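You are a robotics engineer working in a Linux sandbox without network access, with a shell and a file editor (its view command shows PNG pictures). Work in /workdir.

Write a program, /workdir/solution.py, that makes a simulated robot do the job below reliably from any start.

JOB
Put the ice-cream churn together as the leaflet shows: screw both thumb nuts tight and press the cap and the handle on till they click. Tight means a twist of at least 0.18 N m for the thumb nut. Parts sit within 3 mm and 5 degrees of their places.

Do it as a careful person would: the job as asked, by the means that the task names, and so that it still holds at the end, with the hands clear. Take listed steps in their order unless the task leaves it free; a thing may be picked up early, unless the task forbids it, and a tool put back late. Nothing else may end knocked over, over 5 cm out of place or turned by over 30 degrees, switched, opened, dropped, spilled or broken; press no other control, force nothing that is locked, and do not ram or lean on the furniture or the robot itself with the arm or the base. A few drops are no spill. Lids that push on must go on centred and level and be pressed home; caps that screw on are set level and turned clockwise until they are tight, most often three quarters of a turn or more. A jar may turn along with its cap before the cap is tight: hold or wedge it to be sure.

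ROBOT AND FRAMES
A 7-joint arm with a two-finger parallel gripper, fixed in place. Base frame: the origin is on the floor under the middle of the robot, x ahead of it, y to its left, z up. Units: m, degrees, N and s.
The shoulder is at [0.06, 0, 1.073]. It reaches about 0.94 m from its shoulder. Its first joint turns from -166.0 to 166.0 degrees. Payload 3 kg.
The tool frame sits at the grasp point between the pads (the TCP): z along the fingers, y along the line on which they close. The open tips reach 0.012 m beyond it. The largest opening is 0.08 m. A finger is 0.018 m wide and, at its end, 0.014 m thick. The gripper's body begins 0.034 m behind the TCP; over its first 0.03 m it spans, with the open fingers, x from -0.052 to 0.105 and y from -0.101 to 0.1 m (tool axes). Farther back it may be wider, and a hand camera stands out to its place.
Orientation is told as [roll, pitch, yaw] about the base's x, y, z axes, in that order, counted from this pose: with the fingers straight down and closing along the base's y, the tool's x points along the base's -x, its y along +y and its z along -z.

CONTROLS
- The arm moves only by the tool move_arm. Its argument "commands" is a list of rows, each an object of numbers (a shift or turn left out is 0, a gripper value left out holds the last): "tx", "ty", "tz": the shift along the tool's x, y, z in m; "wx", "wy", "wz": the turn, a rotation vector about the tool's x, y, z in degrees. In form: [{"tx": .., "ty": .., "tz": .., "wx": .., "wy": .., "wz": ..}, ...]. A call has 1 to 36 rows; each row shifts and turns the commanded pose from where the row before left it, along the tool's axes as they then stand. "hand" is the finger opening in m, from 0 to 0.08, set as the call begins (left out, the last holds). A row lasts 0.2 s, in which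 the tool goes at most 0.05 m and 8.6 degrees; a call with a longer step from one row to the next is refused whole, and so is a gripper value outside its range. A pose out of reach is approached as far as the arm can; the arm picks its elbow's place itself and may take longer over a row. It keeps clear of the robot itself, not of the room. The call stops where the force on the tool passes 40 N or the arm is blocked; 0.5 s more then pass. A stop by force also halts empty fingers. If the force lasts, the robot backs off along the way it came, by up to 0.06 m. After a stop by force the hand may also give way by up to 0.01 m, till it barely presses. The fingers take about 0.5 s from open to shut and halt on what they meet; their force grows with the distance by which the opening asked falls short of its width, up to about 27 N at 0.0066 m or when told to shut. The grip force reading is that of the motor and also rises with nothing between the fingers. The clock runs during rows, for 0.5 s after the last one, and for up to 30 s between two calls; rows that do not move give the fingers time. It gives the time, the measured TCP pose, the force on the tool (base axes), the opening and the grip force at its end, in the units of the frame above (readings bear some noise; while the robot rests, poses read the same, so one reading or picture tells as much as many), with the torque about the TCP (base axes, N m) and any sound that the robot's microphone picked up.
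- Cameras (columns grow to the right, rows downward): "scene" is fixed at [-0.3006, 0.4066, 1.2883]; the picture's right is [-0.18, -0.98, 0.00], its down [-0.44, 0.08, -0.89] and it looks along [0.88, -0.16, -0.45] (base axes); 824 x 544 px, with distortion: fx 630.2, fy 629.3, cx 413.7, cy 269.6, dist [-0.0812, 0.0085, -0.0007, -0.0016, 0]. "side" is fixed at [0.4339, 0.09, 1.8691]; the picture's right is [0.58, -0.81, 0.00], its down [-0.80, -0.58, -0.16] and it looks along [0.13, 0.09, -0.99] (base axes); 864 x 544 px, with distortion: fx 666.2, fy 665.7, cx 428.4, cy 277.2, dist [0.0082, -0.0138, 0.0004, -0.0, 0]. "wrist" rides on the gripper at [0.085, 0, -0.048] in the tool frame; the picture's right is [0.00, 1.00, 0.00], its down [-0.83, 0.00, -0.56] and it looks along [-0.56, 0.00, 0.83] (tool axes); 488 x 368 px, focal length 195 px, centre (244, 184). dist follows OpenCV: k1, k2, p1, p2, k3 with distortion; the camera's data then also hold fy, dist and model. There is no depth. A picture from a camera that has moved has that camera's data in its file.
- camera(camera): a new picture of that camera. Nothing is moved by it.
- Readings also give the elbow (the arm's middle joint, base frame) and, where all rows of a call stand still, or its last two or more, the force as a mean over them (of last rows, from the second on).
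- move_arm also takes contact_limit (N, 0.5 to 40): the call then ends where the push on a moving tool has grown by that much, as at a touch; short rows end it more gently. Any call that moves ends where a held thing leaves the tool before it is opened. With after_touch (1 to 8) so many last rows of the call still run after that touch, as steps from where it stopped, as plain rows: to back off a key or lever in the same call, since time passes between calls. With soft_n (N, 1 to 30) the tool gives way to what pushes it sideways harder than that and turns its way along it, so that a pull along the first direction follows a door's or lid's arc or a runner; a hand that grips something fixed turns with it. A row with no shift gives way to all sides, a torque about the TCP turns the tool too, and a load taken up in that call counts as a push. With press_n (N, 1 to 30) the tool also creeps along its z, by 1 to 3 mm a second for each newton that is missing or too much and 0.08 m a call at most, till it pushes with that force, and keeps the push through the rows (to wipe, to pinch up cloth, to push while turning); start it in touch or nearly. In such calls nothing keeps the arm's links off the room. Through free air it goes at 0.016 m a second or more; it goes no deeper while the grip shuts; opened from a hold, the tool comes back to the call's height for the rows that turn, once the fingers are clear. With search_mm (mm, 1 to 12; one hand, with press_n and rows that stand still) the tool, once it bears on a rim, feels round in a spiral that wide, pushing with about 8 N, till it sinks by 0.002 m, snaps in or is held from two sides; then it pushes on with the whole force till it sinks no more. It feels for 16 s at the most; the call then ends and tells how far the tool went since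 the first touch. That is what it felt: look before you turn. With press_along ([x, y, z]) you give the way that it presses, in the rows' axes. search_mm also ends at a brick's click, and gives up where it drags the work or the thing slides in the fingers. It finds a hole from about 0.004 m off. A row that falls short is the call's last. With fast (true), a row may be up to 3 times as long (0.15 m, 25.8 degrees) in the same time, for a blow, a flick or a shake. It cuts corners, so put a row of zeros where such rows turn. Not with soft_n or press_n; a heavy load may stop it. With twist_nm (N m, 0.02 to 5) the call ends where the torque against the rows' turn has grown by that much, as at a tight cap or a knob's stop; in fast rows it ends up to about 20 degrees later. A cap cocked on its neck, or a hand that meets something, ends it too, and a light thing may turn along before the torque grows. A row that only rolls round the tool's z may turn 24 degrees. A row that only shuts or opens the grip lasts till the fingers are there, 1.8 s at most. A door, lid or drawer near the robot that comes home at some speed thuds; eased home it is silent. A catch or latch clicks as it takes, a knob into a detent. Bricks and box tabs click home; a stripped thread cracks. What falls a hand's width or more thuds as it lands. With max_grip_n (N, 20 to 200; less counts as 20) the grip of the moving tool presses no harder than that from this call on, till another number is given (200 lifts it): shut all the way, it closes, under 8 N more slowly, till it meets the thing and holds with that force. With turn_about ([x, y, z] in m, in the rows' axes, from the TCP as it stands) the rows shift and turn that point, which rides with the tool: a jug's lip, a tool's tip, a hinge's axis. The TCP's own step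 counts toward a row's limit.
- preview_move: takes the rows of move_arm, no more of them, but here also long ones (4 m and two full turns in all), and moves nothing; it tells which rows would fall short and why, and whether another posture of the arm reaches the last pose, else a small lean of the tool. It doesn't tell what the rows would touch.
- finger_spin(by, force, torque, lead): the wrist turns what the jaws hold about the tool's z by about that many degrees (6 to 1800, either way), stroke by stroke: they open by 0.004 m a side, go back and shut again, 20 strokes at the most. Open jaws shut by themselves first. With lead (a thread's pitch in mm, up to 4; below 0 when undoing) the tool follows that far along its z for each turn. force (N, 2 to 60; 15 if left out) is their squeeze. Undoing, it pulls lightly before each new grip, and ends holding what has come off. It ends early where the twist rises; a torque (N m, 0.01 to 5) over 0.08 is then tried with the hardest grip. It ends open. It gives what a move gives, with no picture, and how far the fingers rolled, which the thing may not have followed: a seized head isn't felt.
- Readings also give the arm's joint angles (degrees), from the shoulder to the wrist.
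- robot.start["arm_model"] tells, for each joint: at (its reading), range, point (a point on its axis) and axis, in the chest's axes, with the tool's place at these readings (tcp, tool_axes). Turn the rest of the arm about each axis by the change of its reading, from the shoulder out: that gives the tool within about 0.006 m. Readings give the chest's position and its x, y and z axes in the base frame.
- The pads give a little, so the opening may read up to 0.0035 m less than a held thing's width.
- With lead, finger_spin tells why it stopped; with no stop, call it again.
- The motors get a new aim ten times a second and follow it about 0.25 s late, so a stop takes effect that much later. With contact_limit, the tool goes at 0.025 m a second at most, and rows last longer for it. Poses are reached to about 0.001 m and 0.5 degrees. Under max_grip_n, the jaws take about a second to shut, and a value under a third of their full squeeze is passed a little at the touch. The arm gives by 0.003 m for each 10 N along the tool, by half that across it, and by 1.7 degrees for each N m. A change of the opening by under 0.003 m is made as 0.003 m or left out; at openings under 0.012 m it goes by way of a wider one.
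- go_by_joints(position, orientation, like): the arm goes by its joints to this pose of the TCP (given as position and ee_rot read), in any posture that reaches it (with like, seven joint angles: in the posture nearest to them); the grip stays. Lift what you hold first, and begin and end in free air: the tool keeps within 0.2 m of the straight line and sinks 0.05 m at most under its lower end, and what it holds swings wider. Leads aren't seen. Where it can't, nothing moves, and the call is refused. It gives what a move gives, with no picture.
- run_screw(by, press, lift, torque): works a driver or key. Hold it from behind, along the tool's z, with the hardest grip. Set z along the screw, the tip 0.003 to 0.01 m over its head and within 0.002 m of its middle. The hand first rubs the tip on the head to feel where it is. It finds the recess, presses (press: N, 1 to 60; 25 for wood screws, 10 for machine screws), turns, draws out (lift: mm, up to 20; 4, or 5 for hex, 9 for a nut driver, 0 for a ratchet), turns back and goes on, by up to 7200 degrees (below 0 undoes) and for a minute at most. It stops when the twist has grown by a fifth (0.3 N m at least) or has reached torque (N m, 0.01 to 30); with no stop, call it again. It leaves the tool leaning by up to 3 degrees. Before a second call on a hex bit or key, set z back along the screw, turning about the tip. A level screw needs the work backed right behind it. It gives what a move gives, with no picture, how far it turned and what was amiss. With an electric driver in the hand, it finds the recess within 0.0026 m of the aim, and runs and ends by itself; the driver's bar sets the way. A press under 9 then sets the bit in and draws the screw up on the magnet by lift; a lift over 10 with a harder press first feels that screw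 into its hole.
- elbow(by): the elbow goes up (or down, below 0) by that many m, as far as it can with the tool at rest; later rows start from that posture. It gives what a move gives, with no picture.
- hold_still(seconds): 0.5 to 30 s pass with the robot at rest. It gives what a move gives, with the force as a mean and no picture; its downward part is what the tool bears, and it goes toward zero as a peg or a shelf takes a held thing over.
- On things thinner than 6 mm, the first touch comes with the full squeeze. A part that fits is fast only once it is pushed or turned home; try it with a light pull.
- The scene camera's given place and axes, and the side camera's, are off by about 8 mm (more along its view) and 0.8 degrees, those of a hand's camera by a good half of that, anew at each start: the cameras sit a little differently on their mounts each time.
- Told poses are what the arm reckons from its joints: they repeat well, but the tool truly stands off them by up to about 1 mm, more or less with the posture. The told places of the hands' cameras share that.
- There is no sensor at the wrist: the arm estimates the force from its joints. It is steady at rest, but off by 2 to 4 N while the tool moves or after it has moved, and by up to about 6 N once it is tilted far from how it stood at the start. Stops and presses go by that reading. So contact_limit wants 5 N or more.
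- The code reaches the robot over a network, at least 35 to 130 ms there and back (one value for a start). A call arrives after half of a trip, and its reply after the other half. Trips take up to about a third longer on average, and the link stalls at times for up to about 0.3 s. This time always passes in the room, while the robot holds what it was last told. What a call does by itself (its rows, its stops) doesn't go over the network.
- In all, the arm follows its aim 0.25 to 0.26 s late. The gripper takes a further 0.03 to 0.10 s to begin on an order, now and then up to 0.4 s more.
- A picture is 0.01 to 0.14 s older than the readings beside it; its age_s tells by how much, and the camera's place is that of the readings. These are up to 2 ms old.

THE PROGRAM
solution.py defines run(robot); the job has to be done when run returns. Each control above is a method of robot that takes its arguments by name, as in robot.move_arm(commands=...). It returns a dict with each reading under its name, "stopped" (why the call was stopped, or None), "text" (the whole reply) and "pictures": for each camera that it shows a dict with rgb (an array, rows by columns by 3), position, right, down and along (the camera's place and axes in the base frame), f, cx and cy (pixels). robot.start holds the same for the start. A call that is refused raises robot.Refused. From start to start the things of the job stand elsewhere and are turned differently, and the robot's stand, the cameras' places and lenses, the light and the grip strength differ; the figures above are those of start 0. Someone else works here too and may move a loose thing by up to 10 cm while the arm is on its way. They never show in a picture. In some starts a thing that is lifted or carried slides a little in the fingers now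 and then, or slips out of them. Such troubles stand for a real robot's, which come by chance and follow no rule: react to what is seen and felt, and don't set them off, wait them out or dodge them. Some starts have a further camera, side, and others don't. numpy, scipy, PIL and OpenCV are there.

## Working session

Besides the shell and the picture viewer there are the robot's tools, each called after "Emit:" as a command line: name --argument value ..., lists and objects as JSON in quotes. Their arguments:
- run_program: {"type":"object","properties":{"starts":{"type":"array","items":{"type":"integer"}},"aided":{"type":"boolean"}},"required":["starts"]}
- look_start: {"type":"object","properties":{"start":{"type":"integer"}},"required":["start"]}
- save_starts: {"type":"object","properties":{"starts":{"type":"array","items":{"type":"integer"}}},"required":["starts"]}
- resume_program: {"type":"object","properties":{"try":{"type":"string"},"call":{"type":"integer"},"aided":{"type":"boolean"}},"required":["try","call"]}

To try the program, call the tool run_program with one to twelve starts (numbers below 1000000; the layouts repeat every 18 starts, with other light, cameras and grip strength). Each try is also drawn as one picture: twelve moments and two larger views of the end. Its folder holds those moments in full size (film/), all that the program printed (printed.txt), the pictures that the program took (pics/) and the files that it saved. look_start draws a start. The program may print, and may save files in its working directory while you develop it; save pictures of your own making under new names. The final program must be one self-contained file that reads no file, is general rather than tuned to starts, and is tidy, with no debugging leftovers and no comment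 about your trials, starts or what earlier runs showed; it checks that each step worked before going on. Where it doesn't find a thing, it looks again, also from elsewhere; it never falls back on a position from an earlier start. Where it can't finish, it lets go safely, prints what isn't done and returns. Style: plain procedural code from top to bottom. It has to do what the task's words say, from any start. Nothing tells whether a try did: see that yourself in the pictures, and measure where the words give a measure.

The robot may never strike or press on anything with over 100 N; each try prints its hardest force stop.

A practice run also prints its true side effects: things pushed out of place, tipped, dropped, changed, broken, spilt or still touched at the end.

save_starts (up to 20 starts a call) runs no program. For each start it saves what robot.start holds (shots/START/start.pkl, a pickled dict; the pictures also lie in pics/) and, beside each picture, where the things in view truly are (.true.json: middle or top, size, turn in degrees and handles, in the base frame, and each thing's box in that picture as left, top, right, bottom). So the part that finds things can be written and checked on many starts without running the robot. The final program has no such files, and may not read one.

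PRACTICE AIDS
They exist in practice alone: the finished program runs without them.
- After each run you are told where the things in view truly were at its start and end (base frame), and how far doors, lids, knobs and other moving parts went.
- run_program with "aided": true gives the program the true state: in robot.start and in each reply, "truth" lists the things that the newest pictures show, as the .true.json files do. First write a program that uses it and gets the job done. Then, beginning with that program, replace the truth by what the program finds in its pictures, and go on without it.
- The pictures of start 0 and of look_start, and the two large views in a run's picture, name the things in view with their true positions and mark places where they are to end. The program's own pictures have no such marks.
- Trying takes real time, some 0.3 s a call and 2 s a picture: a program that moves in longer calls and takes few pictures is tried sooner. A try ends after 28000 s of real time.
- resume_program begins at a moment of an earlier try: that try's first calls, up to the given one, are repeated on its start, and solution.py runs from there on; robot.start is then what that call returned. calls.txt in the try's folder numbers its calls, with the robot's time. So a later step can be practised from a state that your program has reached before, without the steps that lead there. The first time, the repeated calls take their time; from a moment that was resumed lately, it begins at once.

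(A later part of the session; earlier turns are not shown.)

```bash
cd /workdir; cat src/a_geom.py src/b_parts.py
```

```text
"""Assemble the ice-cream churn in the leaflet's order.

Every part is measured by fitting its shape to the edges in the hand camera's pictures.
A part that lies on its side is stood up first. Each step is checked before the next one.
Poses are 4 x 4 matrices in the base frame; a part's origin is the middle of its underside.
"""
from functools import cache
from itertools import product

import cv2
import numpy as np
from numpy.linalg import inv, norm
from scipy.optimize import least_squares
from scipy.spatial.distance import cdist
from scipy.spatial.transform import Rotation

MM = 0.001
X, Y, UP = np.eye(3)
FINGERS_DOWN = np.diag([-1.0, 1.0, -1.0])


class Trouble(Exception):
    """A step did not go as planned."""


# ---------------------------------------------------------------- geometry

def unit(v):
    v = np.asarray(v, float)
    return v / np.maximum(norm(v, axis=-1, keepdims=True), 1e-12)


def turn(rotvec):
    return Rotation.from_rotvec(rotvec).as_matrix()


def about(axis, degrees):
    return turn(unit(axis) * np.radians(degrees))


def pose(R=np.eye(3), p=(0, 0, 0)):
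    T = np.eye(4)
    T[:3, :3], T[:3, 3] = R, p
    return T


def shifted(T, step):
    return pose(T[:3, :3], T[:3, 3] + step)


def apply(T, points):
    return np.asarray(points) @ T[:3, :3].T + T[:3, 3]


def angle(a, b):
    return float(np.degrees(np.arccos(np.clip(unit(a) @ unit(b), -1, 1))))


def heading(v):
    return float(np.degrees(np.arctan2(v[1], v[0])))


def wrap(degrees, period=360):
    return (degrees + period / 2) % period - period / 2


def swing(a, b):
    """The shortest turn that takes direction a to direction b."""
    axis = np.cross(a, b)
    if norm(axis) < 1e-9:
        axis = np.cross(a, [0.6, 0.8, 0.01])
    return about(axis, angle(a, b))


def hand_axes(yaw, lean=0.0):
    """Tool axes with the camera looking toward yaw; a positive lean lifts the camera."""
    return about(UP, yaw) @ about(Y, lean) @ FINGERS_DOWN


# ---------------------------------------------------------------- shapes (given in mm)

def lathe(profile, x=0.0, cut=False):
    """A body of revolution from its (radius, height) corners; with cut it is a hole."""
    corners = np.array(profile, float) * MM
    floor = corners[:, 1].min() - MM
    cells = np.round((corners - [0, floor]) * 1e4).astype(np.int32)
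    grid = np.zeros(cells.max(0)[::-1] + 12, np.uint8)
    cv2.fillPoly(grid, [cells], 1)
    grid = (cv2.dilate if cut else cv2.erode)(grid, np.ones((5, 5), np.uint8))
    return dict(corners=corners, at=X * x * MM, grid=grid > 0, floor=floor, cut=cut)


def rod(radius, z0, z1, x=0.0, cut=False):
    return lathe([(0, z0), (radius, z0), (radius, z1), (0, z1)], x, cut)


def block(x0, x1, y, z0, z1, cut=False):
    return dict(low=np.array([x0, -y, z0]) * MM, high=np.array([x1, y, z1]) * MM, cut=cut)


def inside(solids, points):
    hit = np.zeros(points.shape[:-1], bool)
    for s in solids:
        if "grid" in s:
            rows, columns = s["grid"].shape
            i = np.clip((points[..., 2] - s["floor"]) * 1e4, 0, rows - 1)
            j = np.minimum(np.hypot(points[..., 0] - s["at"][0], points[..., 1]) * 1e4, columns - 1)
            here = s["grid"][i.astype(int), j.astype(int)]
        else:
            skin = (-0.2 if s["cut"] else 0.2) * MM
            here = ((points > s["low"] + skin) & (points < s["high"] - skin)).all(-1)
        hit = hit & ~here if s["cut"] else hit | here
    return hit


def circle(radius, z, count):
    a = np.linspace(0, 2 * np.pi, count, endpoint=False)
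    return np.c_[radius * np.cos(a), radius * np.sin(a), np.full(count, z)]


def lattice(low, high, gap):
    ticks = [np.linspace(a, b, int(np.ceil((b - a) / gap)) + 1) for a, b in zip(low, high)]
    return np.stack(np.meshgrid(*ticks, indexing="ij"), -1).reshape(-1, len(ticks))


def surface(solids, gap):
    """Points all over the outside of the solids."""
    points = []
    for s in solids:
        if s["cut"]:
            continue
        if "grid" in s:
            for a, b in zip(s["corners"], np.roll(s["corners"], -1, 0)):
                for r, z in np.linspace(a, b, int(norm(b - a) / gap) + 1, endpoint=False):
                    points.append(circle(r, z, int(2 * np.pi * r / gap) + 1) + s["at"])
        else:
            p = lattice(s["low"], s["high"], gap)
            points.append(p[(np.isclose(p, s["low"]) | np.isclose(p, s["high"])).any(1)])
    return np.vstack(points)


def shape(solids, gap=3, is_round=False):
    cloud = surface(solids, gap * MM)
    low, high = cloud.min(0), cloud.max(0)
    return dict(solids=solids, cloud=cloud, middle=(low + high) / 2, size=norm(high - low),
                low=low, high=high, round=is_round)


def board(half_width, peg_x, peg_y, peg_radius, peg_top):
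    """A board; its top counts as floor, so only its upper edge and its peg are obstacles."""
    part = shape([block(-half_width, half_width, 129.6, 0, 9.8)], 3)
    edge = part["cloud"][np.isclose(abs(part["cloud"]), part["high"]) @ [1, 1, 2] > 2]
    peg = surface([rod(peg_radius, 10, peg_top)], 3 * MM) + [peg_x * MM, peg_y * MM, 0]
    return dict(part, cloud=np.vstack([edge, peg]), peg=peg)


STUD_X = 98 * MM
PIN_X = 61 * MM
SHAPES = {
    "tub": shape([lathe([(0, 0), (79, 0), (86.8, 110), (75.9, 110), (68.7, 14), (0, 14)]),
                  lathe([(49, 14), (56.4, 14), (56.4, 21), (49, 21)]),
                  block(86.7, 109.2, 13.1, 71, 151.7), rod(3.9, 151.7, 177.2, 98),
                  block(-109.2, -86.7, 13.1, 71, 151.7), rod(3.9, 151.7, 177.2, -98)], 5),
    "can": shape([lathe([(0, 0), (48, 0), (48, 112), (45.4, 112), (45.4, 4), (0, 4)])], 5, True),
    "dasher": shape([rod(5.9, 0, 156), block(-3.9, 3.9, 3.9, 156, 176), rod(3.5, 176, 185),
                     block(34.7, 42.2, 2.6, 17, 93), block(-42.2, -34.7, 2.6, 17, 93)]),
    "lid": shape([lathe([(6.5, 8), (49, 8), (49, 0), (52.4, 0), (52.4, 7.6), (51, 12), (15.9, 12),
                         (15.9, 29), (6.5, 29)])], 4, True),
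    "bridge": shape([block(-112.8, 112.8, 18.8, 0, 12), rod(9.6, 0, 12, cut=True),
                     rod(4.5, 0, 12, 98, cut=True), rod(4.5, 0, 12, -98, cut=True)], 4),
    "nut": shape([lathe([(4.1, 0), (8.1, 0), (8.1, 5.4), (13.8, 5.4), (13.8, 16), (4.1, 16)])],
                 2.5, True),
    "bush": shape([lathe([(6.5, 0), (8.1, 0), (9.3, 2.5), (9.3, 10.4), (14, 10.4), (14, 21),
                          (6.5, 21)])], 2.5, True),
    "crank": shape([block(-11.8, 11.8, 11.8, 0, 18), block(11.8, 70.6, 7.8, 0, 9.6),
                    rod(4.3, 9.6, 29.6, 61), block(-4.2, 4.2, 4.2, 0, 18, cut=True)]),
    "cap": shape([lathe([(3.8, 0), (9.6, 0), (9.6, 14), (5, 17), (0, 17), (0, 10), (3.8, 10)])],
                 2.5, True),
    "handle": shape([lathe([(4.6, 0), (9.1, 0), (13.3, 37.8), (7.8, 43.8), (0, 43.8), (0, 20),
                            (4.6, 20)])], 2.5, True),
    "wide board": board(119.7, 70, -30, 4, 20),
    "narrow board": board(109.7, -45, 75, 11, 24),
    "leaflet": shape([block(-210, 210, 1, 0, 327)], 8),
    "bench": shape([block(-600, 600, 400, -1, 0)], 100),
}
```

```bash
cd /workdir; cat src/c_vision.py
```

```text
# ---------------------------------------------------------------- fitting shapes to pictures

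MOUNT = {"error": np.eye(4)}


def make_view(picture, tool, width):
    """A picture with what is needed to measure in it."""
    told = pose(np.c_[picture["right"], picture["down"], picture["along"]], picture["position"])
    lab = cv2.cvtColor(picture["rgb"].astype(np.float32) / 255, cv2.COLOR_RGB2Lab)
    view = dict(told=told, tool=tool, width=width, rgb=picture["rgb"], f=picture["f"],
                centre=np.array([picture["cx"], picture["cy"]]) - 0.5,
                lab=cv2.GaussianBlur(lab * np.float32([2, 2.5, 2.5]), (0, 0), 0.5))
    return mounted(view)


def mounted(view):
    """Set the view's camera on its measured mount, and mask the hand in the picture."""
    view["T"] = view["told"] @ MOUNT["error"]
    free = np.ones(view["rgb"].shape[:2], np.uint8)
    for low, high in hand_boxes(view["width"])[:FINGER_BOXES + 1]:
        corners = lattice(low - MM, high + MM, 1.0)
        corners[:, 2] = np.maximum(corners[:, 2], -0.045)
        outline = cv2.convexHull(np.int32(project(view, apply(view["tool"], corners))))
        cv2.fillConvexPoly(free, outline, 0)
    view["free"] = free > 0
    return view


def project(view, points):
    local = (points - view["T"][:3, 3]) @ view["T"][:3, :3]
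    return local[..., :2] / np.maximum(local[..., 2:], 5 * MM) * view["f"] + view["centre"]


def rays(view, pixels):
    flat = (np.asarray(pixels, float) - view["centre"]) / view["f"]
    return unit(np.c_[flat, np.ones(len(flat))] @ view["T"][:3, :3].T)


def in_sight(view, pixels):
    rows, columns = view["free"].shape
    ok = (pixels > 3).all(-1) & (pixels[..., 0] < columns - 4) & (pixels[..., 1] < rows - 4)
    ok[ok] = view["free"][pixels[ok][:, 1].astype(int), pixels[ok][:, 0].astype(int)]
    return ok


def sample(image, pixels):
    return cv2.remap(image, pixels.astype(np.float32), None, cv2.INTER_CUBIC,
                     borderMode=cv2.BORDER_REPLICATE)


def contour(solids, eye, gap):
    """Points and directions along the solids' creases, and their outlines as seen from eye."""
    points, directions, lines = [], [], []
    for s in solids:
        if "grid" in s:
            ex, ey, ez = eye - s["at"]
            for (r0, z0), (r1, z1) in zip(s["corners"], np.roll(s["corners"], -1, 0)):
                if r0 > 0:
                    ring = circle(r0, z0, max(8, int(2 * np.pi * r0 / gap)))
                    points.append(ring + s["at"])
                    directions.append(np.c_[-ring[:, 1], ring[:, 0], 0 * ring[:, 2]] / r0)
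                if z0 == z1 or r0 + r1 == 0 or s["cut"]:
                    continue
                graze = (r0 + (r1 - r0) * (ez - z0) / (z1 - z0)) / (np.hypot(ex, ey) + 1e-9)
                for side in (1, -1) if abs(graze) < 1 else ():
                    a = np.arctan2(ey, ex) + side * np.arccos(graze)
                    out = np.array([np.cos(a), np.sin(a), 0])
                    lines.append((s["at"] + r0 * out + z0 * UP, s["at"] + r1 * out + z1 * UP))
        else:
            for k in range(3):
                for bits in range(8):
                    upper = np.array([bits & 1, bits & 2, bits & 4], bool)
                    if not upper[k]:
                        a = np.where(upper, s["high"], s["low"])
                        lines.append((a, np.where(np.arange(3) == k, s["high"], a)))
    for a, b in lines:
        n = int(norm(b - a) / gap + 0.5)
        points.append(a + np.outer((np.arange(n) + 0.5) / max(n, 1), b - a))
        directions.append(np.tile(unit(b - a), (n, 1)))
    return np.vstack(points), np.vstack(directions)


def hidden(kind, T, points, eye):
    """Which points the part at T hides from the eye."""
    part = SHAPES[kind]
    points, eye = apply(inv(T), points) - part["middle"], apply(inv(T), eye) - part["middle"]
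    way = unit(eye - points)
    nearest = -(points * way).sum(1)
    half = np.sqrt(np.maximum(part["size"] ** 2 / 4 - (points ** 2).sum(1) + nearest ** 2, 0))
    first, last = np.maximum(nearest - half, 0), nearest + half
    near = last > first
    steps = np.linspace(first[near], last[near], int(min(part["size"] / MM, 130)), axis=1)
    result = np.zeros(len(points), bool)
    result[near] = inside(part["solids"], (points + part["middle"])[near, None]
                          + way[near, None] * steps[..., None]).any(1)
    return result


def seen_edges(kind, T, view, others):
    """The part's edge points that the view shows, in the part's own frame."""
    eye = view["T"][:3, 3]
    distance = norm(eye - apply(T, SHAPES[kind]["middle"]))
    gap = max(2.5 * distance / view["f"], SHAPES[kind]["size"] / 70)
    points, directions = contour(SHAPES[kind]["solids"], apply(inv(T), eye), gap)
    world = apply(T, points)
    ok = in_sight(view, project(view, world))
    for other, where in [(kind, T), *others]:
        ok[ok] = ~hidden(other, where, world[ok], eye)
    return points[ok], directions[ok]


def find_edges(view, points, directions, T, span):
    """For each edge point: how far across it the picture's edge lies, and how clear that is."""
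    world = apply(T, points)
    pixels = project(view, world)
    along = unit(project(view, world + 0.1 * MM * directions @ T[:3, :3].T) - pixels)
    across = np.c_[along[:, 1], -along[:, 0]]
    ticks = np.arange(-span - 1.5, span + 1.51, 0.5)
    line = pixels[:, None] + ticks[:, None] * across[:, None]
    colours = sum(sample(view["lab"], line + k * along[:, None]) for k in (-1, 0, 1)) / 3
    slope = norm(colours[:, 2:] - colours[:, :-2], axis=2)
    before, here, after, ticks = slope[:, :-2], slope[:, 1:-1], slope[:, 2:], ticks[2:-2]
    clear = (here >= after) * (here > before) * (here > 2.5) * here / (here + 10)
    best = np.arange(len(here)), (clear * np.exp(-0.5 * (ticks / (0.6 * span)) ** 2)).argmax(1)
    bend = np.minimum(before[best] - 2 * here[best] + after[best], -1e-6)
    offset = (ticks[best[1]] + 0.25 * (before[best] - after[best]) / bend) * (clear[best] > 0)
    local = (world - view["T"][:3, 3]) @ view["T"][:3, :3]
    gain = np.c_[across, -(across * local[:, :2]).sum(1) / local[:, 2]] * view["f"] / local[:, 2:]
    return world, gain @ view["T"][:3, :3].T, offset, clear[best]


def robust_step(J, offset, weight, span, damping, bias=0.0):
    step = np.zeros(J.shape[1])
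    for _ in range(4):
        k = weight / (1 + ((offset - J @ step) / (0.25 * span)) ** 2)
        step = np.linalg.solve(J.T @ (k[:, None] * J) + np.diag(damping), J.T @ (k * offset) - bias)
    return step


ANY_WAY = np.eye(6)
UPRIGHT = np.eye(6)[[0, 1, 2, 5]]
SLIDING = np.eye(6)[[0, 1, 5]]


def fit(kind, T, views, spans=(6, 4, 2.5, 1.5, 1.5), freedom=ANY_WAY, others=()):
    """Move the part's pose till its edges lie on those in the views; gives pose and score.

    The rows of freedom are the shifts and turns (about the part's middle) that are allowed.
    """
    damping = freedom ** 2 @ [1e4, 1e4, 1e4, 2, 2, 2]
    for span in spans:
        edges = [(view, *seen_edges(kind, T, view, others)) for view in views]
        edges = [e for e in edges if len(e[1])]
        if sum(len(e[1]) for e in edges) < 12:
            return T, 0.0
        for _ in range(3):
            found = [find_edges(*e, T, span) for e in edges]
            world, gain, offset, weight = map(np.concatenate, zip(*found))
            middle = apply(T, SHAPES[kind]["middle"])
            J = np.c_[gain, np.cross(world - middle, gain)] @ freedom.T
            step = robust_step(J, offset, weight, span, damping) @ freedom
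            R = turn(step[3:])
            T = pose(R, middle + step[:3] - R @ middle) @ T
    return T, float(np.mean(weight * np.exp(-0.5 * (offset / 0.7) ** 2)))


# ---------------------------------------------------------------- the camera's mount

def matched_features(views):
    """Pairs of pixels that show the same spot in two views."""
    sift = cv2.SIFT_create(contrastThreshold=0.015, enable_precise_upscale=True)
    features = []
    for view in views:
        mask = cv2.erode(np.uint8(view["free"]), np.ones((41, 41), np.uint8))
        keys, codes = sift.detectAndCompute(cv2.cvtColor(view["rgb"], cv2.COLOR_RGB2GRAY), mask)
        if len(keys) > 10:
            features.append((view, np.array([k.pt for k in keys]), codes))
    pairs = []
    for i, (a, spots_a, codes_a) in enumerate(features):
        for b, spots_b, codes_b in features[:i]:
            good = [m for m, n in cv2.BFMatcher().knnMatch(codes_a, codes_b, k=2)
                    if m.distance < 0.72 * n.distance]
            if len(good) > 5 and norm(a["T"][:3, 3] - b["T"][:3, 3]) > 0.03:
                pairs.append((a, b, spots_a[[m.queryIdx for m in good]],
                              spots_b[[m.trainIdx for m in good]]))
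    return pairs


def ray_gaps(a, b, spots_a, spots_b):
    """By how many pixels the rays through matched spots miss each other."""
    u, v, base = rays(a, spots_a), rays(b, spots_b), unit(b["T"][:3, 3] - a["T"][:3, 3])
    scale = np.hypot(norm(np.cross(base, u), axis=1), norm(np.cross(base, v), axis=1))
    return a["f"] * (np.cross(u, v) @ base) / scale


def mount_from_features(views, pairs):
    def gaps(x):
        MOUNT["error"] = pose(turn(x[3:]), x[:3])
        for view in views:
            view["T"] = view["told"] @ MOUNT["error"]
        return np.concatenate([ray_gaps(*pair) for pair in pairs])

    x = np.zeros(6)
    for scale in (3.0, 1.0, 0.3):
        x = least_squares(gaps, x, loss="cauchy", f_scale=scale, x_scale=[MM] * 3 + [3 * MM] * 3).x
    return int((abs(gaps(x)) < 0.7).sum())


def mount_from_tub(views, T):
    """Refine the mount and the tub's pose together; gives that pose."""
    for span in (3, 2, 1.5, 1.5, 1.5):
        blocks = []
        for view in views:
            points, directions = seen_edges("tub", T, view, ())
            if len(points):
                world, gain, offset, weight = find_edges(view, points, directions, T, span)
                R, eye = view["T"][:3, :3], view["T"][:3, 3]
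                J = np.c_[gain, np.cross(world - T[:3, 3], gain)[:, 2],
                          -gain @ R, -np.cross(world - eye, gain) @ R]
                blocks.append((J, offset, weight))
        step = robust_step(*map(np.concatenate, zip(*blocks)), span, np.full(10, 100.0))
        T = pose(turn(UP * step[3]) @ T[:3, :3], T[:3, 3] + step[:3])
        MOUNT["error"] = MOUNT["error"] @ pose(turn(step[7:]), step[4:7])
        for view in views:
            mounted(view)
    return T
```

```bash
cd /workdir; cat src/d_arm.py src/e_clear.py src/f_travel.py
```

```text
# ---------------------------------------------------------------- the arm

ARM = {}
NOW = {}


def note(reply):
    R = Rotation.from_euler("xyz", reply["ee_rot"], degrees=True).as_matrix() @ FINGERS_DOWN
    NOW.update(tool=pose(R, reply["position"]), joints=np.array(reply["joint angles"]),
               width=reply["gripper_width"], reply=reply)
    return reply


def learn_arm(start):
    model = start["arm_model"]
    chest = pose(np.array(start["chest axes"]).T, start["chest position"])
    ARM.update(at=np.array(model["at"]), range=np.array(model["range"]),
               point=apply(chest, model["point"]), axis=unit(model["axis"]) @ chest[:3, :3].T,
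               tool=chest @ pose(np.array(model["tool_axes"]).T, model["tcp"]))
    note(start)


def forward(joints):
    """The tool's pose, and a point and the axis of each joint."""
    T, points, axes = np.eye(4), [], []
    turns = turn(ARM["axis"] * np.radians(joints - ARM["at"])[:, None])
    for p, a, R in zip(ARM["point"], ARM["axis"], turns):
        points.append(apply(T, p))
        axes.append(T[:3, :3] @ a)
        T = T @ pose(R, p - R @ p)
    return T @ ARM["tool"], np.array(points), np.array(axes)


def solve(T, joints, settle=0.0):
    """Joint angles near the given ones that reach T, or None; settle draws the elbow upward."""
    q = np.array(joints, float)
    low, high = ARM["range"].T
    for i in range(50):
        F, points, axes = forward(q)
        spin = Rotation.from_matrix(T[:3, :3] @ F[:3, :3].T).as_rotvec()
        error = np.r_[T[:3, 3] - F[:3, 3], 0.3 * spin]
        J = np.c_[np.cross(axes, F[:3, 3] - points), 0.3 * axes].T
        back = J.T @ inv(J @ J.T + 1e-4 * np.eye(6))
        pull = -np.radians(q) * [0, 0, settle, 0, 0, 0, 0] * (i < 20)
        step = np.degrees(back @ error + pull - back @ J @ pull)
        q = np.clip(q + step * min(1, 20 / max(abs(step).max(), 1e-9)), low + 6, high - 6)
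        if abs(step).max() < 0.05:
            break
    return q if norm(error) < 1 * MM else None


def bearing(point):
    return heading(point - ARM["point"][0])


def posture(T):
    """An elbow-up posture for the tool pose T, or None."""
    base = bearing(T[:3, 3])
    middle = ARM["range"][6].mean()
    roll = middle + wrap(base - (heading(T[:3, 1]) - 90) - middle)
    return solve(T, [base, 20, 0, 110, 0, 50, roll], settle=0.5)


def rows_to(T, step=0.04, degrees=8.0):
    """Rows for a straight way from the tool's pose to T; each makes up for the last's rounding."""
    start = reached = NOW["tool"]
    spin = Rotation.from_matrix(start[:3, :3].T @ T[:3, :3]).as_rotvec()
    shift = T[:3, 3] - start[:3, 3]
    count = int(max(1, np.ceil(norm(shift) / step), np.ceil(np.degrees(norm(spin)) / degrees)))
    rows = []
    for k in np.arange(1, count + 1) / count:
        rest = inv(reached) @ pose(start[:3, :3] @ turn(spin * k), start[:3, 3] + shift * k)
        t = rest[:3, 3].round(4)
        w = Rotation.from_matrix(rest[:3, :3]).as_rotvec(degrees=True).round(1)
        reached = reached @ pose(turn(np.radians(w)), t)
        rows.append(dict(zip(("tx", "ty", "tz", "wx", "wy", "wz"), [*t.tolist(), *w.tolist()])))
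    return rows


def move(robot, T, step=0.04, degrees=8.0, **options):
    """Go straight to T; tells whether the way was free."""
    rows = rows_to(T, step, degrees)
    for i in range(0, len(rows), 36):
        if note(robot.move_arm(commands=rows[i:i + 36], **options))["stopped"]:
            return False
    return True


def by_joints(robot, T, joints):
    rpy = Rotation.from_matrix(T[:3, :3] @ FINGERS_DOWN).as_euler("xyz", degrees=True)
    try:
        reply = robot.go_by_joints(position=T[:3, 3].tolist(), orientation=rpy.tolist(),
                                   like=joints.tolist())
    except robot.Refused:
        return False
    return not note(reply)["stopped"]



# ---------------------------------------------------------------- keeping clear

WORLD = {}
HELD = {}
ROOM = {"table": 0.74, "walls": [], "clutter": np.zeros((0, 3)), "middle": 0.45 * X}
FINGER_BOXES = 6
CORNERS = lattice([0, 0, 0], [1, 1, 1], 1.0)
BOARDS = ("wide board", "narrow board")


def kind_of(name):
    return name.rstrip(" 12")


def cloud_of(name, T=None):
    return apply(WORLD[name] if T is None else T, SHAPES[kind_of(name)]["cloud"])


def middle_of(name):
    return apply(WORLD[name], SHAPES[kind_of(name)]["middle"])


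def obstacles(*skipped):
    """Points on everything but the skipped things and what the hand holds."""
    return np.vstack([ROOM["clutter"]] + [cloud_of(name) for name in WORLD
                                          if name not in skipped and name not in HELD])


def hand_boxes(width):
    """The hand as boxes in the tool frame: fingers, palm, and what is mounted behind it."""
    w = width / MM / 2
    finger = [(9, w, w + 14, -9, 12), (10, w + 7, w + 21, -22, -9), (11, w + 12, w + 27, -35, -22)]
    boxes = [((-x, y0, z0), (x, y1, z1)) for x, y0, y1, z0, z1 in finger]
    boxes += [((-x, -y1, z0), (x, -y0, z1)) for x, y0, y1, z0, z1 in finger]
    boxes += [((-23, -103, -60), (23, 103, -35)), ((-32, -104, -112), (32, 116, -60)),
              ((-53, -25, -88), (-23, 25, -46)), ((72, -17, -92), (112, 17, -46)),
              ((23, -10, -105), (75, 10, -70)), ((-46, -80, -165), (75, 46, -108))]
    return np.array(boxes) * MM


def floor_under(points):
    """The height of the table or the board under each point."""
    height = np.full(points.shape[:-1], ROOM["table"])
    for board in BOARDS:
        if board in WORLD:
            top = SHAPES[board]["high"]
            over = (abs(apply(inv(WORLD[board]), points)[..., :2]) < top[:2] + MM).all(-1)
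            height[over] = ROOM["table"] + top[2]
    return height


def room_gap(points):
    """How far each point is from the floor under it and from the walls."""
    gap = points[..., 2] - floor_under(points)
    for spot, outward in ROOM["walls"]:
        gap = np.minimum(gap, (points - spot) @ outward - 10 * MM)
    return gap


def box_gaps(boxes, T, points):
    """The distance from each box (given in the frame T) to the nearest point, up to 3 cm."""
    local = T[:3, :3].T @ (points - T[:3, 3]).T
    low, high = boxes[:, 0, :, None], boxes[:, 1, :, None]
    local = local[:, ((local > low.min(0) - 0.03) & (local < high.max(0) + 0.03)).all(0)]
    outside = np.maximum(np.maximum(low - local, local - high), 0)
    return np.sqrt((outside ** 2).sum(1).min(1, initial=0.03 ** 2))


def hand_gap(tool, width, points, first=0):
    """The room round the hand (from its first box on); behind the fingers 3 mm don't count."""
    boxes = hand_boxes(width)
    corners = boxes[:, :1] + CORNERS * (boxes[:, 1:] - boxes[:, :1])
    gaps = room_gap(apply(tool, corners)).min(1)
    if gaps[first:].min() > 0:
        gaps = np.minimum(gaps, box_gaps(boxes, tool, points))
    gaps[FINGER_BOXES:] -= 3 * MM
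    return gaps[first:].min()


def load_gap(tool, points):
    """The room round the thing in the hand."""
    gap = 0.03
    for name, grip in HELD.items():
        part = SHAPES[kind_of(name)]
        gap = min(box_gaps(np.array([[part["low"], part["high"]]]), tool @ grip, points)[0],
                  room_gap(apply(tool @ grip, part["cloud"][::5])).min())
    return gap


def arm_gap(joints, points):
    """The room round the forearm and the wrist."""
    _, origins, axes = forward(joints)
    forearm = np.linspace(origins[3], origins[5], 7)
    forearm += np.outer([0, 0, 0.03, 0.05, 0.06, 0.07, 0.075], axes[5])
    balls = np.vstack([forearm, origins[5], origins[6] - 0.11 * axes[6]])
    return min(cdist(points[::5], balls).min(initial=1.0), room_gap(balls).min()) - 0.055


def between(A, B, gap=0.01):
    """Poses along the straight way from A to B."""
    spin = Rotation.from_matrix(A[:3, :3].T @ B[:3, :3]).as_rotvec()
    shift = B[:3, 3] - A[:3, 3]
    count = int((norm(shift) + 0.12 * norm(spin)) / gap) + 2
    return [pose(A[:3, :3] @ turn(spin * k), A[:3, 3] + k * shift) for k in np.linspace(0, 1, count)]


def way_gap(tools, points):
    return min(min(hand_gap(T, NOW["width"], points), load_gap(T, points)) for T in tools)


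# ---------------------------------------------------------------- getting about and looking

EYE = np.array([0.085, 0, -0.048])


def back(tool, distance):
    return shifted(tool, -distance * tool[:3, 2])


def joint_way_is_clear(start, end, points):
    steps = np.linspace(start, end, int(abs(end - start).max() / 3) + 3)
    for joints in steps[np.argsort(abs(np.linspace(-1, 1, len(steps))))]:
        if way_gap([forward(joints)[0]], points) < 0.02 or arm_gap(joints, points) < 0.01:
            return False
    return True


def way_out(tool, lift, inward, points):
    """The pose over the tool's, drawn toward the middle of the work, if the way there is free."""
    toward = unit((ROOM["middle"] - tool[:3, 3]) * [1, 1, 0])
    T = shifted(tool, lift * (UP + inward * toward))
    least = min(way_gap([tool], points) - MM, 5 * MM)
    return T if way_gap(between(tool, T, 0.015), points) > least else None


def travel(robot, goal):
    """Bring the tool to goal: straight where that is free, else up, across and down."""
    points, here = obstacles(), NOW["tool"]
    joints = posture(goal)
    if joints is None or way_gap([goal], points) < 2 * MM:
        raise Trouble("a pose is out of reach")
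    if abs(joints - NOW["joints"]).max() < 25 and way_gap(between(here, goal), points) > 0.01:
        return go(robot, goal)

    @cache
    def stop(at_goal, lift, inward):
        T = way_out(goal if at_goal else here, lift, inward, points)
        return T, None if T is None else posture(T) if at_goal else solve(T, NOW["joints"])

    exits = [(0, 0), *product((0.04, 0.08, 0.13, 0.2, 0.28, 0.38), (0, 0.5, 1))]
    for up, down in sorted(product(exits, exits), key=lambda w: sum(h * (1 + k) for h, k in w)):
        (A, start), (B, end) = stop(False, *up), stop(True, *down)
        if start is not None and end is not None and joint_way_is_clear(start, end, points):
            if up[0]:
                go(robot, A)
            if not by_joints(robot, B, end):
                raise Trouble("the arm was stopped on its way")
            return go(robot, goal)
    raise Trouble("no free way was found")


def go(robot, goal, step=0.03, **options):
    if not move(robot, goal, step, **options):
        raise Trouble("the hand was stopped: %s" % NOW["reply"]["stopped"])


def set_hand(robot, width):
    note(robot.move_arm(commands=[{}], hand=float(width)))


def snap(robot):
    note(robot.hold_still(seconds=0.5))
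    picture = robot.camera(camera="wrist")["pictures"]["wrist"]
    return make_view(picture, NOW["tool"], NOW["width"])


def strain(joints):
    """How awkward a posture is; 0 for an easy one."""
    low, high = ARM["range"].T
    ends = np.maximum(20 - np.minimum(joints - low, high - joints), 0).sum()
    return (ends + 3 * max(joints[3] - 152, 0) + max(45 - joints[3], 0)
            + max(abs(joints[4]) - 50, 0)) / 20


def fits_arm(tool, points):
    """The strain of reaching the tool pose, or None where the arm can't."""
    joints = posture(tool)
    if joints is None or joints[3] > 163 or joints[3] < 30 or arm_gap(joints, points) < 0.01:
        return None
    return strain(joints)


def screened(eye, point, points):
    """Whether any of the points stands between the eye and the point."""
    way = unit(eye - point)
    along = (points - point) @ way
    across = norm(points - point - np.outer(along, way), axis=1)
    return bool(((along > 0.02) & (along < norm(eye - point)) & (across < 0.012)).any())


def look_at(robot, point, distance, earlier=(), subject=""):
    """A view of the point from a free pose, and from another side than the earlier views."""
    points, screens = obstacles(), obstacles(subject)
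    sides = [unit(view["T"][:3, 3] - point) for view in earlier]
    options = []
    for more in (0, 0.04, 0.09, 0.16):
        for lean in (0, -15, 15, 30, 45):
            for yaw in range(0, 360, 30):
                tool = back(pose(hand_axes(yaw, lean), point), distance + more)
                side = apply(tool, EYE) - point
                alike = sum(max(50 - angle(side, other), 0) for other in sides)
                turning = abs(wrap(yaw + 90 - heading(NOW["tool"][:3, 1])))
                options.append((20 * more + abs(lean) / 30 + alike / 10 + turning / 200, tool))
    best, least = None, np.inf
    for cost, tool in sorted(options, key=lambda option: option[0]):
        if cost >= least:
            break
        if way_gap([tool], points) > 0.02:
            effort = fits_arm(tool, points)
            if effort is not None:
                cost += effort + 4 * screened(apply(tool, EYE), point, screens)
                if cost < least:
                    best, least = tool, cost
    if best is None:
        raise Trouble("there is no place to look from")
    travel(robot, best)
    return snap(robot)


def neighbours(name, reach=0.2):
    """The things that may hide the named one, as (kind, pose)."""
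    near = [(kind_of(other), WORLD[other]) for other in WORLD if other not in (name, *BOARDS, *HELD)
            and norm(middle_of(other) - middle_of(name)) < reach]
    return near
```

```bash
cd /workdir; cat src/g_find.py src/h_plan.py
```

```text
# ---------------------------------------------------------------- searching the bench

CELL = 3 * MM

# kind: log of red/green, blue/green and brightness against the room's, and how much each varies
COLOURS = {
    "tub": ((0.3, -0.3, -0.4), (0.08, 0.12, 0.5)),
    "can": ((-0.02, 0.03, -0.4), (0.08, 0.1, 0.7)),
    "dasher": ((-0.02, 0.02, 0), (0.1, 0.12, 0.7)),
    "lid": ((0.02, -0.12, 0.3), (0.05, 0.06, 0.3)),
    "bridge": ((-0.57, -0.26, -0.3), (0.18, 0.13, 0.6)),
    "nut": ((0.23, -0.85, -0.3), (0.12, 0.3, 0.5)),
    "bush": ((-0.02, 0.03, 0.5), (0.06, 0.07, 0.3)),
    "crank": ((1.0, -0.09, -1.0), (0.3, 0.13, 0.7)),
    "cap": ((0.18, -1.3, 0.2), (0.1, 0.35, 0.4)),
    "handle": ((0.19, -0.32, 0), (0.07, 0.12, 0.35)),
    "wide board": ((-0.1, 0.1, -0.3), (0.06, 0.06, 0.4)),
    "narrow board": ((-0.1, 0.1, -0.3), (0.06, 0.06, 0.4)),
}


def tints(view):
    r, g, b = cv2.split(np.log(cv2.GaussianBlur(np.float32(view["rgb"]), (0, 0), 0.6) + 8))
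    return np.dstack([r - g, b - g, g])


def likeness(kind, tint):
    """From 0 to 1, how well the tints go with the kind's colour."""
    usual, spread = np.float32(COLOURS[kind])
    return np.exp(-0.5 * (((tint - ROOM["tint"] - usual) / spread) ** 2 @ np.ones(3, np.float32)))


def edge_pixels(view, mask):
    """Pixels on edges, the direction of the edge and its clearness."""
    smooth = cv2.GaussianBlur(view["lab"], (0, 0), 0.7)
    slope = (cv2.Sobel(smooth, cv2.CV_32F, 1, 0) + 1j * cv2.Sobel(smooth, cv2.CV_32F, 0, 1)) / 8
    slope = np.sqrt((slope ** 2).sum(2))
    edges = cv2.Canny(np.int16(slope.real * 50), np.int16(slope.imag * 50), 70, 110, L2gradient=True)
    rows, columns = np.nonzero((edges > 0) & mask)
    slope = slope[rows, columns]
    return np.c_[columns, rows], unit(np.c_[-slope.imag, slope.real]), abs(slope) / (abs(slope) + 3)


def open_pixels(view, sought):
    """The pixels that look down on the bench and show none of the things found so far."""
    mask = np.uint8(view["free"])
    for name in set(WORLD) - {sought, *BOARDS}:
        T = view["tool"] @ HELD[name] if name in HELD else WORLD[name]
        points = cloud_of(name, T)
        points = points[(points - view["T"][:3, 3]) @ view["T"][:3, 2] > 0.02]
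        if len(points):
            cv2.fillConvexPoly(mask, cv2.convexHull(np.int32(project(view, points))), 0)
    pixels = np.argwhere(mask > -1)[:, ::-1]
    return (mask > 0) & (rays(view, pixels)[:, 2] < -0.45).reshape(mask.shape)


def chart(views, frame, half_size, sought=""):
    """Maps of what the views show at a height over the table: edges, and a kind's colour."""
    corner = frame @ pose(p=[-half_size[0], -half_size[1], 0])
    size = tuple(int(2 * half / CELL) for half in half_size)
    masks = [open_pixels(view, sought) for view in views]
    edges = [edge_pixels(view, mask) for view, mask in zip(views, masks)]

    def cell_to_pixel(view, height):
        lens = np.array([[view["f"], 0, view["centre"][0]], [0, view["f"], view["centre"][1]], [0, 0, 1]])
        T = inv(view["T"]) @ shifted(corner, height * UP)
        return lens @ T[:3, [0, 1, 3]] * [CELL, CELL, 1]

    def laid_flat(images, height):
        return sum(cv2.warpPerspective(np.float32(image), cell_to_pixel(view, height), size,
                                       flags=cv2.INTER_LINEAR | cv2.WARP_INVERSE_MAP)
                   for view, image in zip(views, images))

    @cache
    def edge_map(height):
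        field = np.zeros(size[::-1], complex)
        for view, (pixels, along, clear) in zip(views, edges):
            ends = [np.c_[p, np.ones(len(p))] @ inv(cell_to_pixel(view, height)).T for p in (pixels, pixels + along)]
            a, b = (end[:, :2] / end[:, 2:] for end in ends)
            ok = (a >= 0).all(1) & (a < np.array(size) - 1).all(1)
            way = (b - a)[ok] @ [1, 1j]
            np.add.at(field, tuple(np.int32(a[ok] + 0.5).T[::-1]), clear[ok] * way ** 2 / abs(way))
        field = 3 * cv2.GaussianBlur(np.dstack([field.real, field.imag]), (0, 0), 1.2)
        return cv2.split(np.float32(field / (laid_flat(masks, height) + 0.5)[..., None]))

    @cache
    def colour_map(kind, height):
        likes = [likeness(kind, tints(view)) * mask for view, mask in zip(views, masks)]
        return laid_flat(likes, height) / (laid_flat(masks, height) + 0.5)

    return dict(corner=corner, edge_map=edge_map, colour_map=colour_map, views=views)


def resting(kind, R, spot=(0, 0, 0)):
    """The pose of a part turned by R that rests with its middle over the spot."""
    part = SHAPES[kind]
    return pose(R, spot - (R @ part["middle"]) * [1, 1, 0] - UP * (part["cloud"] @ R[2]).min())


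def add_shifted(total, image, shift, weight):
    """total[cell] += weight * image[cell + shift]"""
    dx, dy = np.int32(np.round(shift[:2] / CELL))
    rows, columns = total.shape
    if abs(dx) < columns and abs(dy) < rows:
        total[max(0, -dy):rows - max(0, dy), max(0, -dx):columns - max(0, dx)] += (
            np.float32(weight) * image[max(0, dy):rows - max(0, -dy), max(0, dx):columns - max(0, -dx)])


def match_map(maps, kind, T, lift):
    """For each cell, how well the part would fit there when turned as T."""
    part, eye = SHAPES[kind], apply(T, SHAPES[kind]["middle"]) + [0.01, 0.02, 1]
    points, directions = contour(part["solids"], apply(inv(T), eye), part["size"] / 14)
    points, ways = apply(T, points), directions @ T[:3, :3].T
    ok = (abs(ways[:, 2]) < 0.9) & ~hidden(kind, T, points, eye)
    total = np.zeros_like(maps["edge_map"](0)[0])
    for point, way in zip(points[ok], unit(ways[ok, :2]) @ [1, 1j]):
        real, imaginary = maps["edge_map"](round((point[2] + lift) / 0.008) * 0.008)
        add_shifted(total, real, point, (way ** 2).real / ok.sum())
        add_shifted(total, imaginary, point, (way ** 2).imag / ok.sum())
    if kind not in COLOURS:
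        return total
    top = apply(T, surface(part["solids"], part["size"] / 9))
    top = top[~hidden(kind, T, top, eye) & (top[:, 2] > 0.9 * np.median(top[:, 2]))]
    top = top[::len(top) // 30 + 1]
    colour = np.zeros_like(total)
    for point in top:
        add_shifted(colour, maps["colour_map"](kind, round(np.median(top[:, 2]) + lift, 2)), point, 1 / len(top))
    return np.maximum(total + 0.1, 0) * colour


def candidates(maps, kind, turns, count, lift=5 * MM):
    """The likeliest poses of the kind, among the given turns of it: (match, pose)."""
    poses = [resting(kind, R) for R in turns]
    matches = np.array([match_map(maps, kind, T, lift) for T in poses])
    best, found = matches.max(0), []
    for _ in range(count):
        row, column = np.unravel_index(best.argmax(), best.shape)
        T = shifted(poses[matches[:, row, column].argmax()], [column * CELL, row * CELL, lift])
        found.append((float(best[row, column]), maps["corner"] @ T))
        cv2.circle(best, (int(column), int(row)), 7, -1, -1)
    return found


# ---------------------------------------------------------------- choosing how to hold a part

# kind: (width between the pads, spots to take it by, rolls round its axis, steepest grip), mm and degrees
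GRIPS = {
    "can": (3, [(0, 46.7, 104)], (0, 180), 40),
    "dasher": (7.8, [(0, 0, 167)], (0, 90, 180, 270), 60),
    "lid": (31.8, [(0, 0, 22)], (0,), 60),
    "bridge": (37.6, [(x, 0, 7) for x in (-20, 20, -35, 35, -50, 50)], (0, 180), 40),
    "nut": (27.6, [(0, 0, 10.7)], (0,), 0),
    "bush": (28, [(0, 0, 16)], (0,), 45),
    "crank": (23.6, [(0, 0, 11)], (0, 180), 45),
    "cap": (19.2, [(0, 0, 8)], (0,), 75),
    "handle": (26, [(0, 0, 35)], (0,), 75),
}
APPROACH = 0.05
LEAST_GAP = 1.2 * MM


def levelled(T):
    """A round part's pose, spun so that its y axis is level."""
    y = np.cross(UP, T[:3, 2]) if angle(T[:3, 2], UP) % 180 > 0.01 else Y
    return pose(np.c_[np.cross(unit(y), T[:3, 2]), unit(y), T[:3, 2]], T[:3, 3])


def spun(T, degrees):
    return T @ pose(about(UP, degrees))


def grip_options(name, steepest):
    """(cost, spin, shape of the grip, tool pose in the spun part's frame), cheapest first."""
    kind, T = kind_of(name), WORLD[name]
    spots, rolls = GRIPS[kind][1:3]
    options = []
    for spin in range(0, 360, 15) if SHAPES[kind]["round"] else (0,):
        R = spun(T, spin)[:3, :3]
        for roll in rolls:
            for slant in range(-steepest, steepest + 1, 5):
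                axes = hand_axes(roll, slant)
                sideways, lean = abs(angle(R @ axes[:, 1], UP) - 90), angle(R @ axes[:, 2], -UP)
                if sideways > 25 or lean > 56:
                    continue
                for spot in spots:
                    for dx, dz in lattice([-6, 0], [6, 9], 3):
                        cost = (abs(slant) / 15 + (lean / 40) ** 2 + sideways / 15 + abs(spot[0]) / 40
                                + (dx ** 2 + (dz - 3) ** 2) / 40)
                        grip = pose(axes, (spot - axes @ [dx, 0, dz]) * MM)
                        options.append((cost, spin, (roll, slant, spot, dx, dz), grip))
    return sorted(options, key=lambda option: option[0])


def near(points, centre, reach):
    return points[norm(points - centre, axis=1) < reach]


def opening_cost(tool, width, points, with_part):
    """The widest opening with which the hand gets in and out at the tool pose: (cost, opening)."""
    for cost, play in ((0, 16), (0.4, 10), (1.5, 6)):
        opening = (width + play) * MM
        gap = hand_gap(tool, opening, points)
        way = between(tool, back(tool, APPROACH), 0.015)
        if gap > LEAST_GAP and all(hand_gap(T, opening, with_part) > LEAST_GAP for T in way):
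            return cost + max(0, 3 - gap / MM) / 3, opening
    return None


def hold_rater(name, where, rise):
    """A function that rates a tool pose for taking or leaving the part there: (cost, opening)."""
    width, far, efforts = GRIPS[kind_of(name)][0], obstacles(name), {}
    points = near(far, where[:3, 3], 0.33)
    with_part = np.vstack([points, cloud_of(name, where)])

    def effort(tool):
        key = (*tool[:3, :2].round(2).flat, *(tool[:3, 3] / 0.02).round())
        if key not in efforts:
            efforts[key] = fits_arm(tool, far)
        return np.inf if efforts[key] is None else efforts[key]

    def rate(tool):
        room = effort(tool) < np.inf and opening_cost(tool, width, points, with_part)
        top = shifted(tool, rise * UP)
        if not room or any(hand_gap(T, width * MM, points) < LEAST_GAP for T in between(tool, top, 0.02)):
            return np.inf, None
        tight = max(0, 1 - hand_gap(tool, room[1], points, FINGER_BOXES) / 0.01)
        return room[0] + 2 * tight + max(map(effort, (tool, top, back(tool, APPROACH)))), room[1]

    return rate


def plan_move(name, goals, rise, steepest):
    """How to take the part and leave it at one of the goal poses, or None."""
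    if SHAPES[kind_of(name)]["round"]:
        WORLD[name] = levelled(WORLD[name])
    rate_taking, rate_leaving = hold_rater(name, WORLD[name], 0.04), hold_rater(name, goals[0], rise)
    leaving, plan, least, patience = {}, None, np.inf, 60
    for cost, spin, form, grip in grip_options(name, steepest):
        if cost + 0.3 >= least or patience == 0:
            break
        if form in leaving and cost + leaving[form][0] >= least:
            continue
        take = spun(WORLD[name], spin) @ grip
        take_cost, opening = rate_taking(take)
        patience -= plan is not None
        if cost + take_cost >= least:
            continue
        if form not in leaving:
            leaving[form] = min(((*rate_leaving(goal @ grip), goal) for goal in goals), key=lambda r: r[0])
        leave_cost, release, goal = leaving[form]
        if cost + take_cost + leave_cost < least:
            least = cost + take_cost + leave_cost
            plan = dict(take=take, opening=opening, grip=inv(grip), goal=goal, release=release)
    return plan


def free_spot(name):
    """A spot on a board with room all round it, within easy reach."""
    things = [cloud_of(other)[::3] for other in WORLD if other not in (name, *BOARDS)]
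    things += [apply(WORLD[board], SHAPES[board]["peg"]) for board in BOARDS if board in WORLD]
    spots = []
    for board in set(BOARDS) & set(WORLD):
        high = SHAPES[board]["high"]
        inset = [0.035 + SHAPES[kind_of(name)]["size"] / 2] * 2 + [0]
        inner = np.maximum(high - inset, MM)
        spots.append(apply(WORLD[board], lattice(inner * [-1, -1, 1], inner, 0.02)))
    if not spots:
        raise Trouble("there is no free place to put a part down")
    spots = np.vstack(spots)
    room = cdist(spots, np.vstack(things + [ROOM["clutter"]])).min(1)
    reach = norm((spots - ARM["point"][0])[:, :2], axis=1)
    return spots[np.argmax(np.minimum(room, 0.15) - 0.3 * abs(reach - 0.53))]


def plan_restanding(name):
    """How to put the part down in the open: upright, or else on its side for a second turn."""
    kind, spot = kind_of(name), free_spot(name)
    tilt = angle(WORLD[name][:3, 2], UP)
    for new_tilt in (0, 8, 16, 90, 100, 110) if tilt > 45 else (0, 8, 16):
        R = about(Y, new_tilt)
        for sign in (1, -1) if new_tilt else (1,):
            R = about(Y, sign * new_tilt)
            height = -(SHAPES[kind]["cloud"] @ R[2]).min()
            goal = pose(R, (R @ -SHAPES[kind]["middle"]) * [1, 1, 0] + height * UP)
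            goals = [pose(about(UP, yaw), spot) @ goal for yaw in range(0, 360, 45)]
            plan = plan_move(name, goals, 0.04, 180)
            if plan:
                return plan
    raise Trouble("the %s can't be taken where it lies" % name)
```

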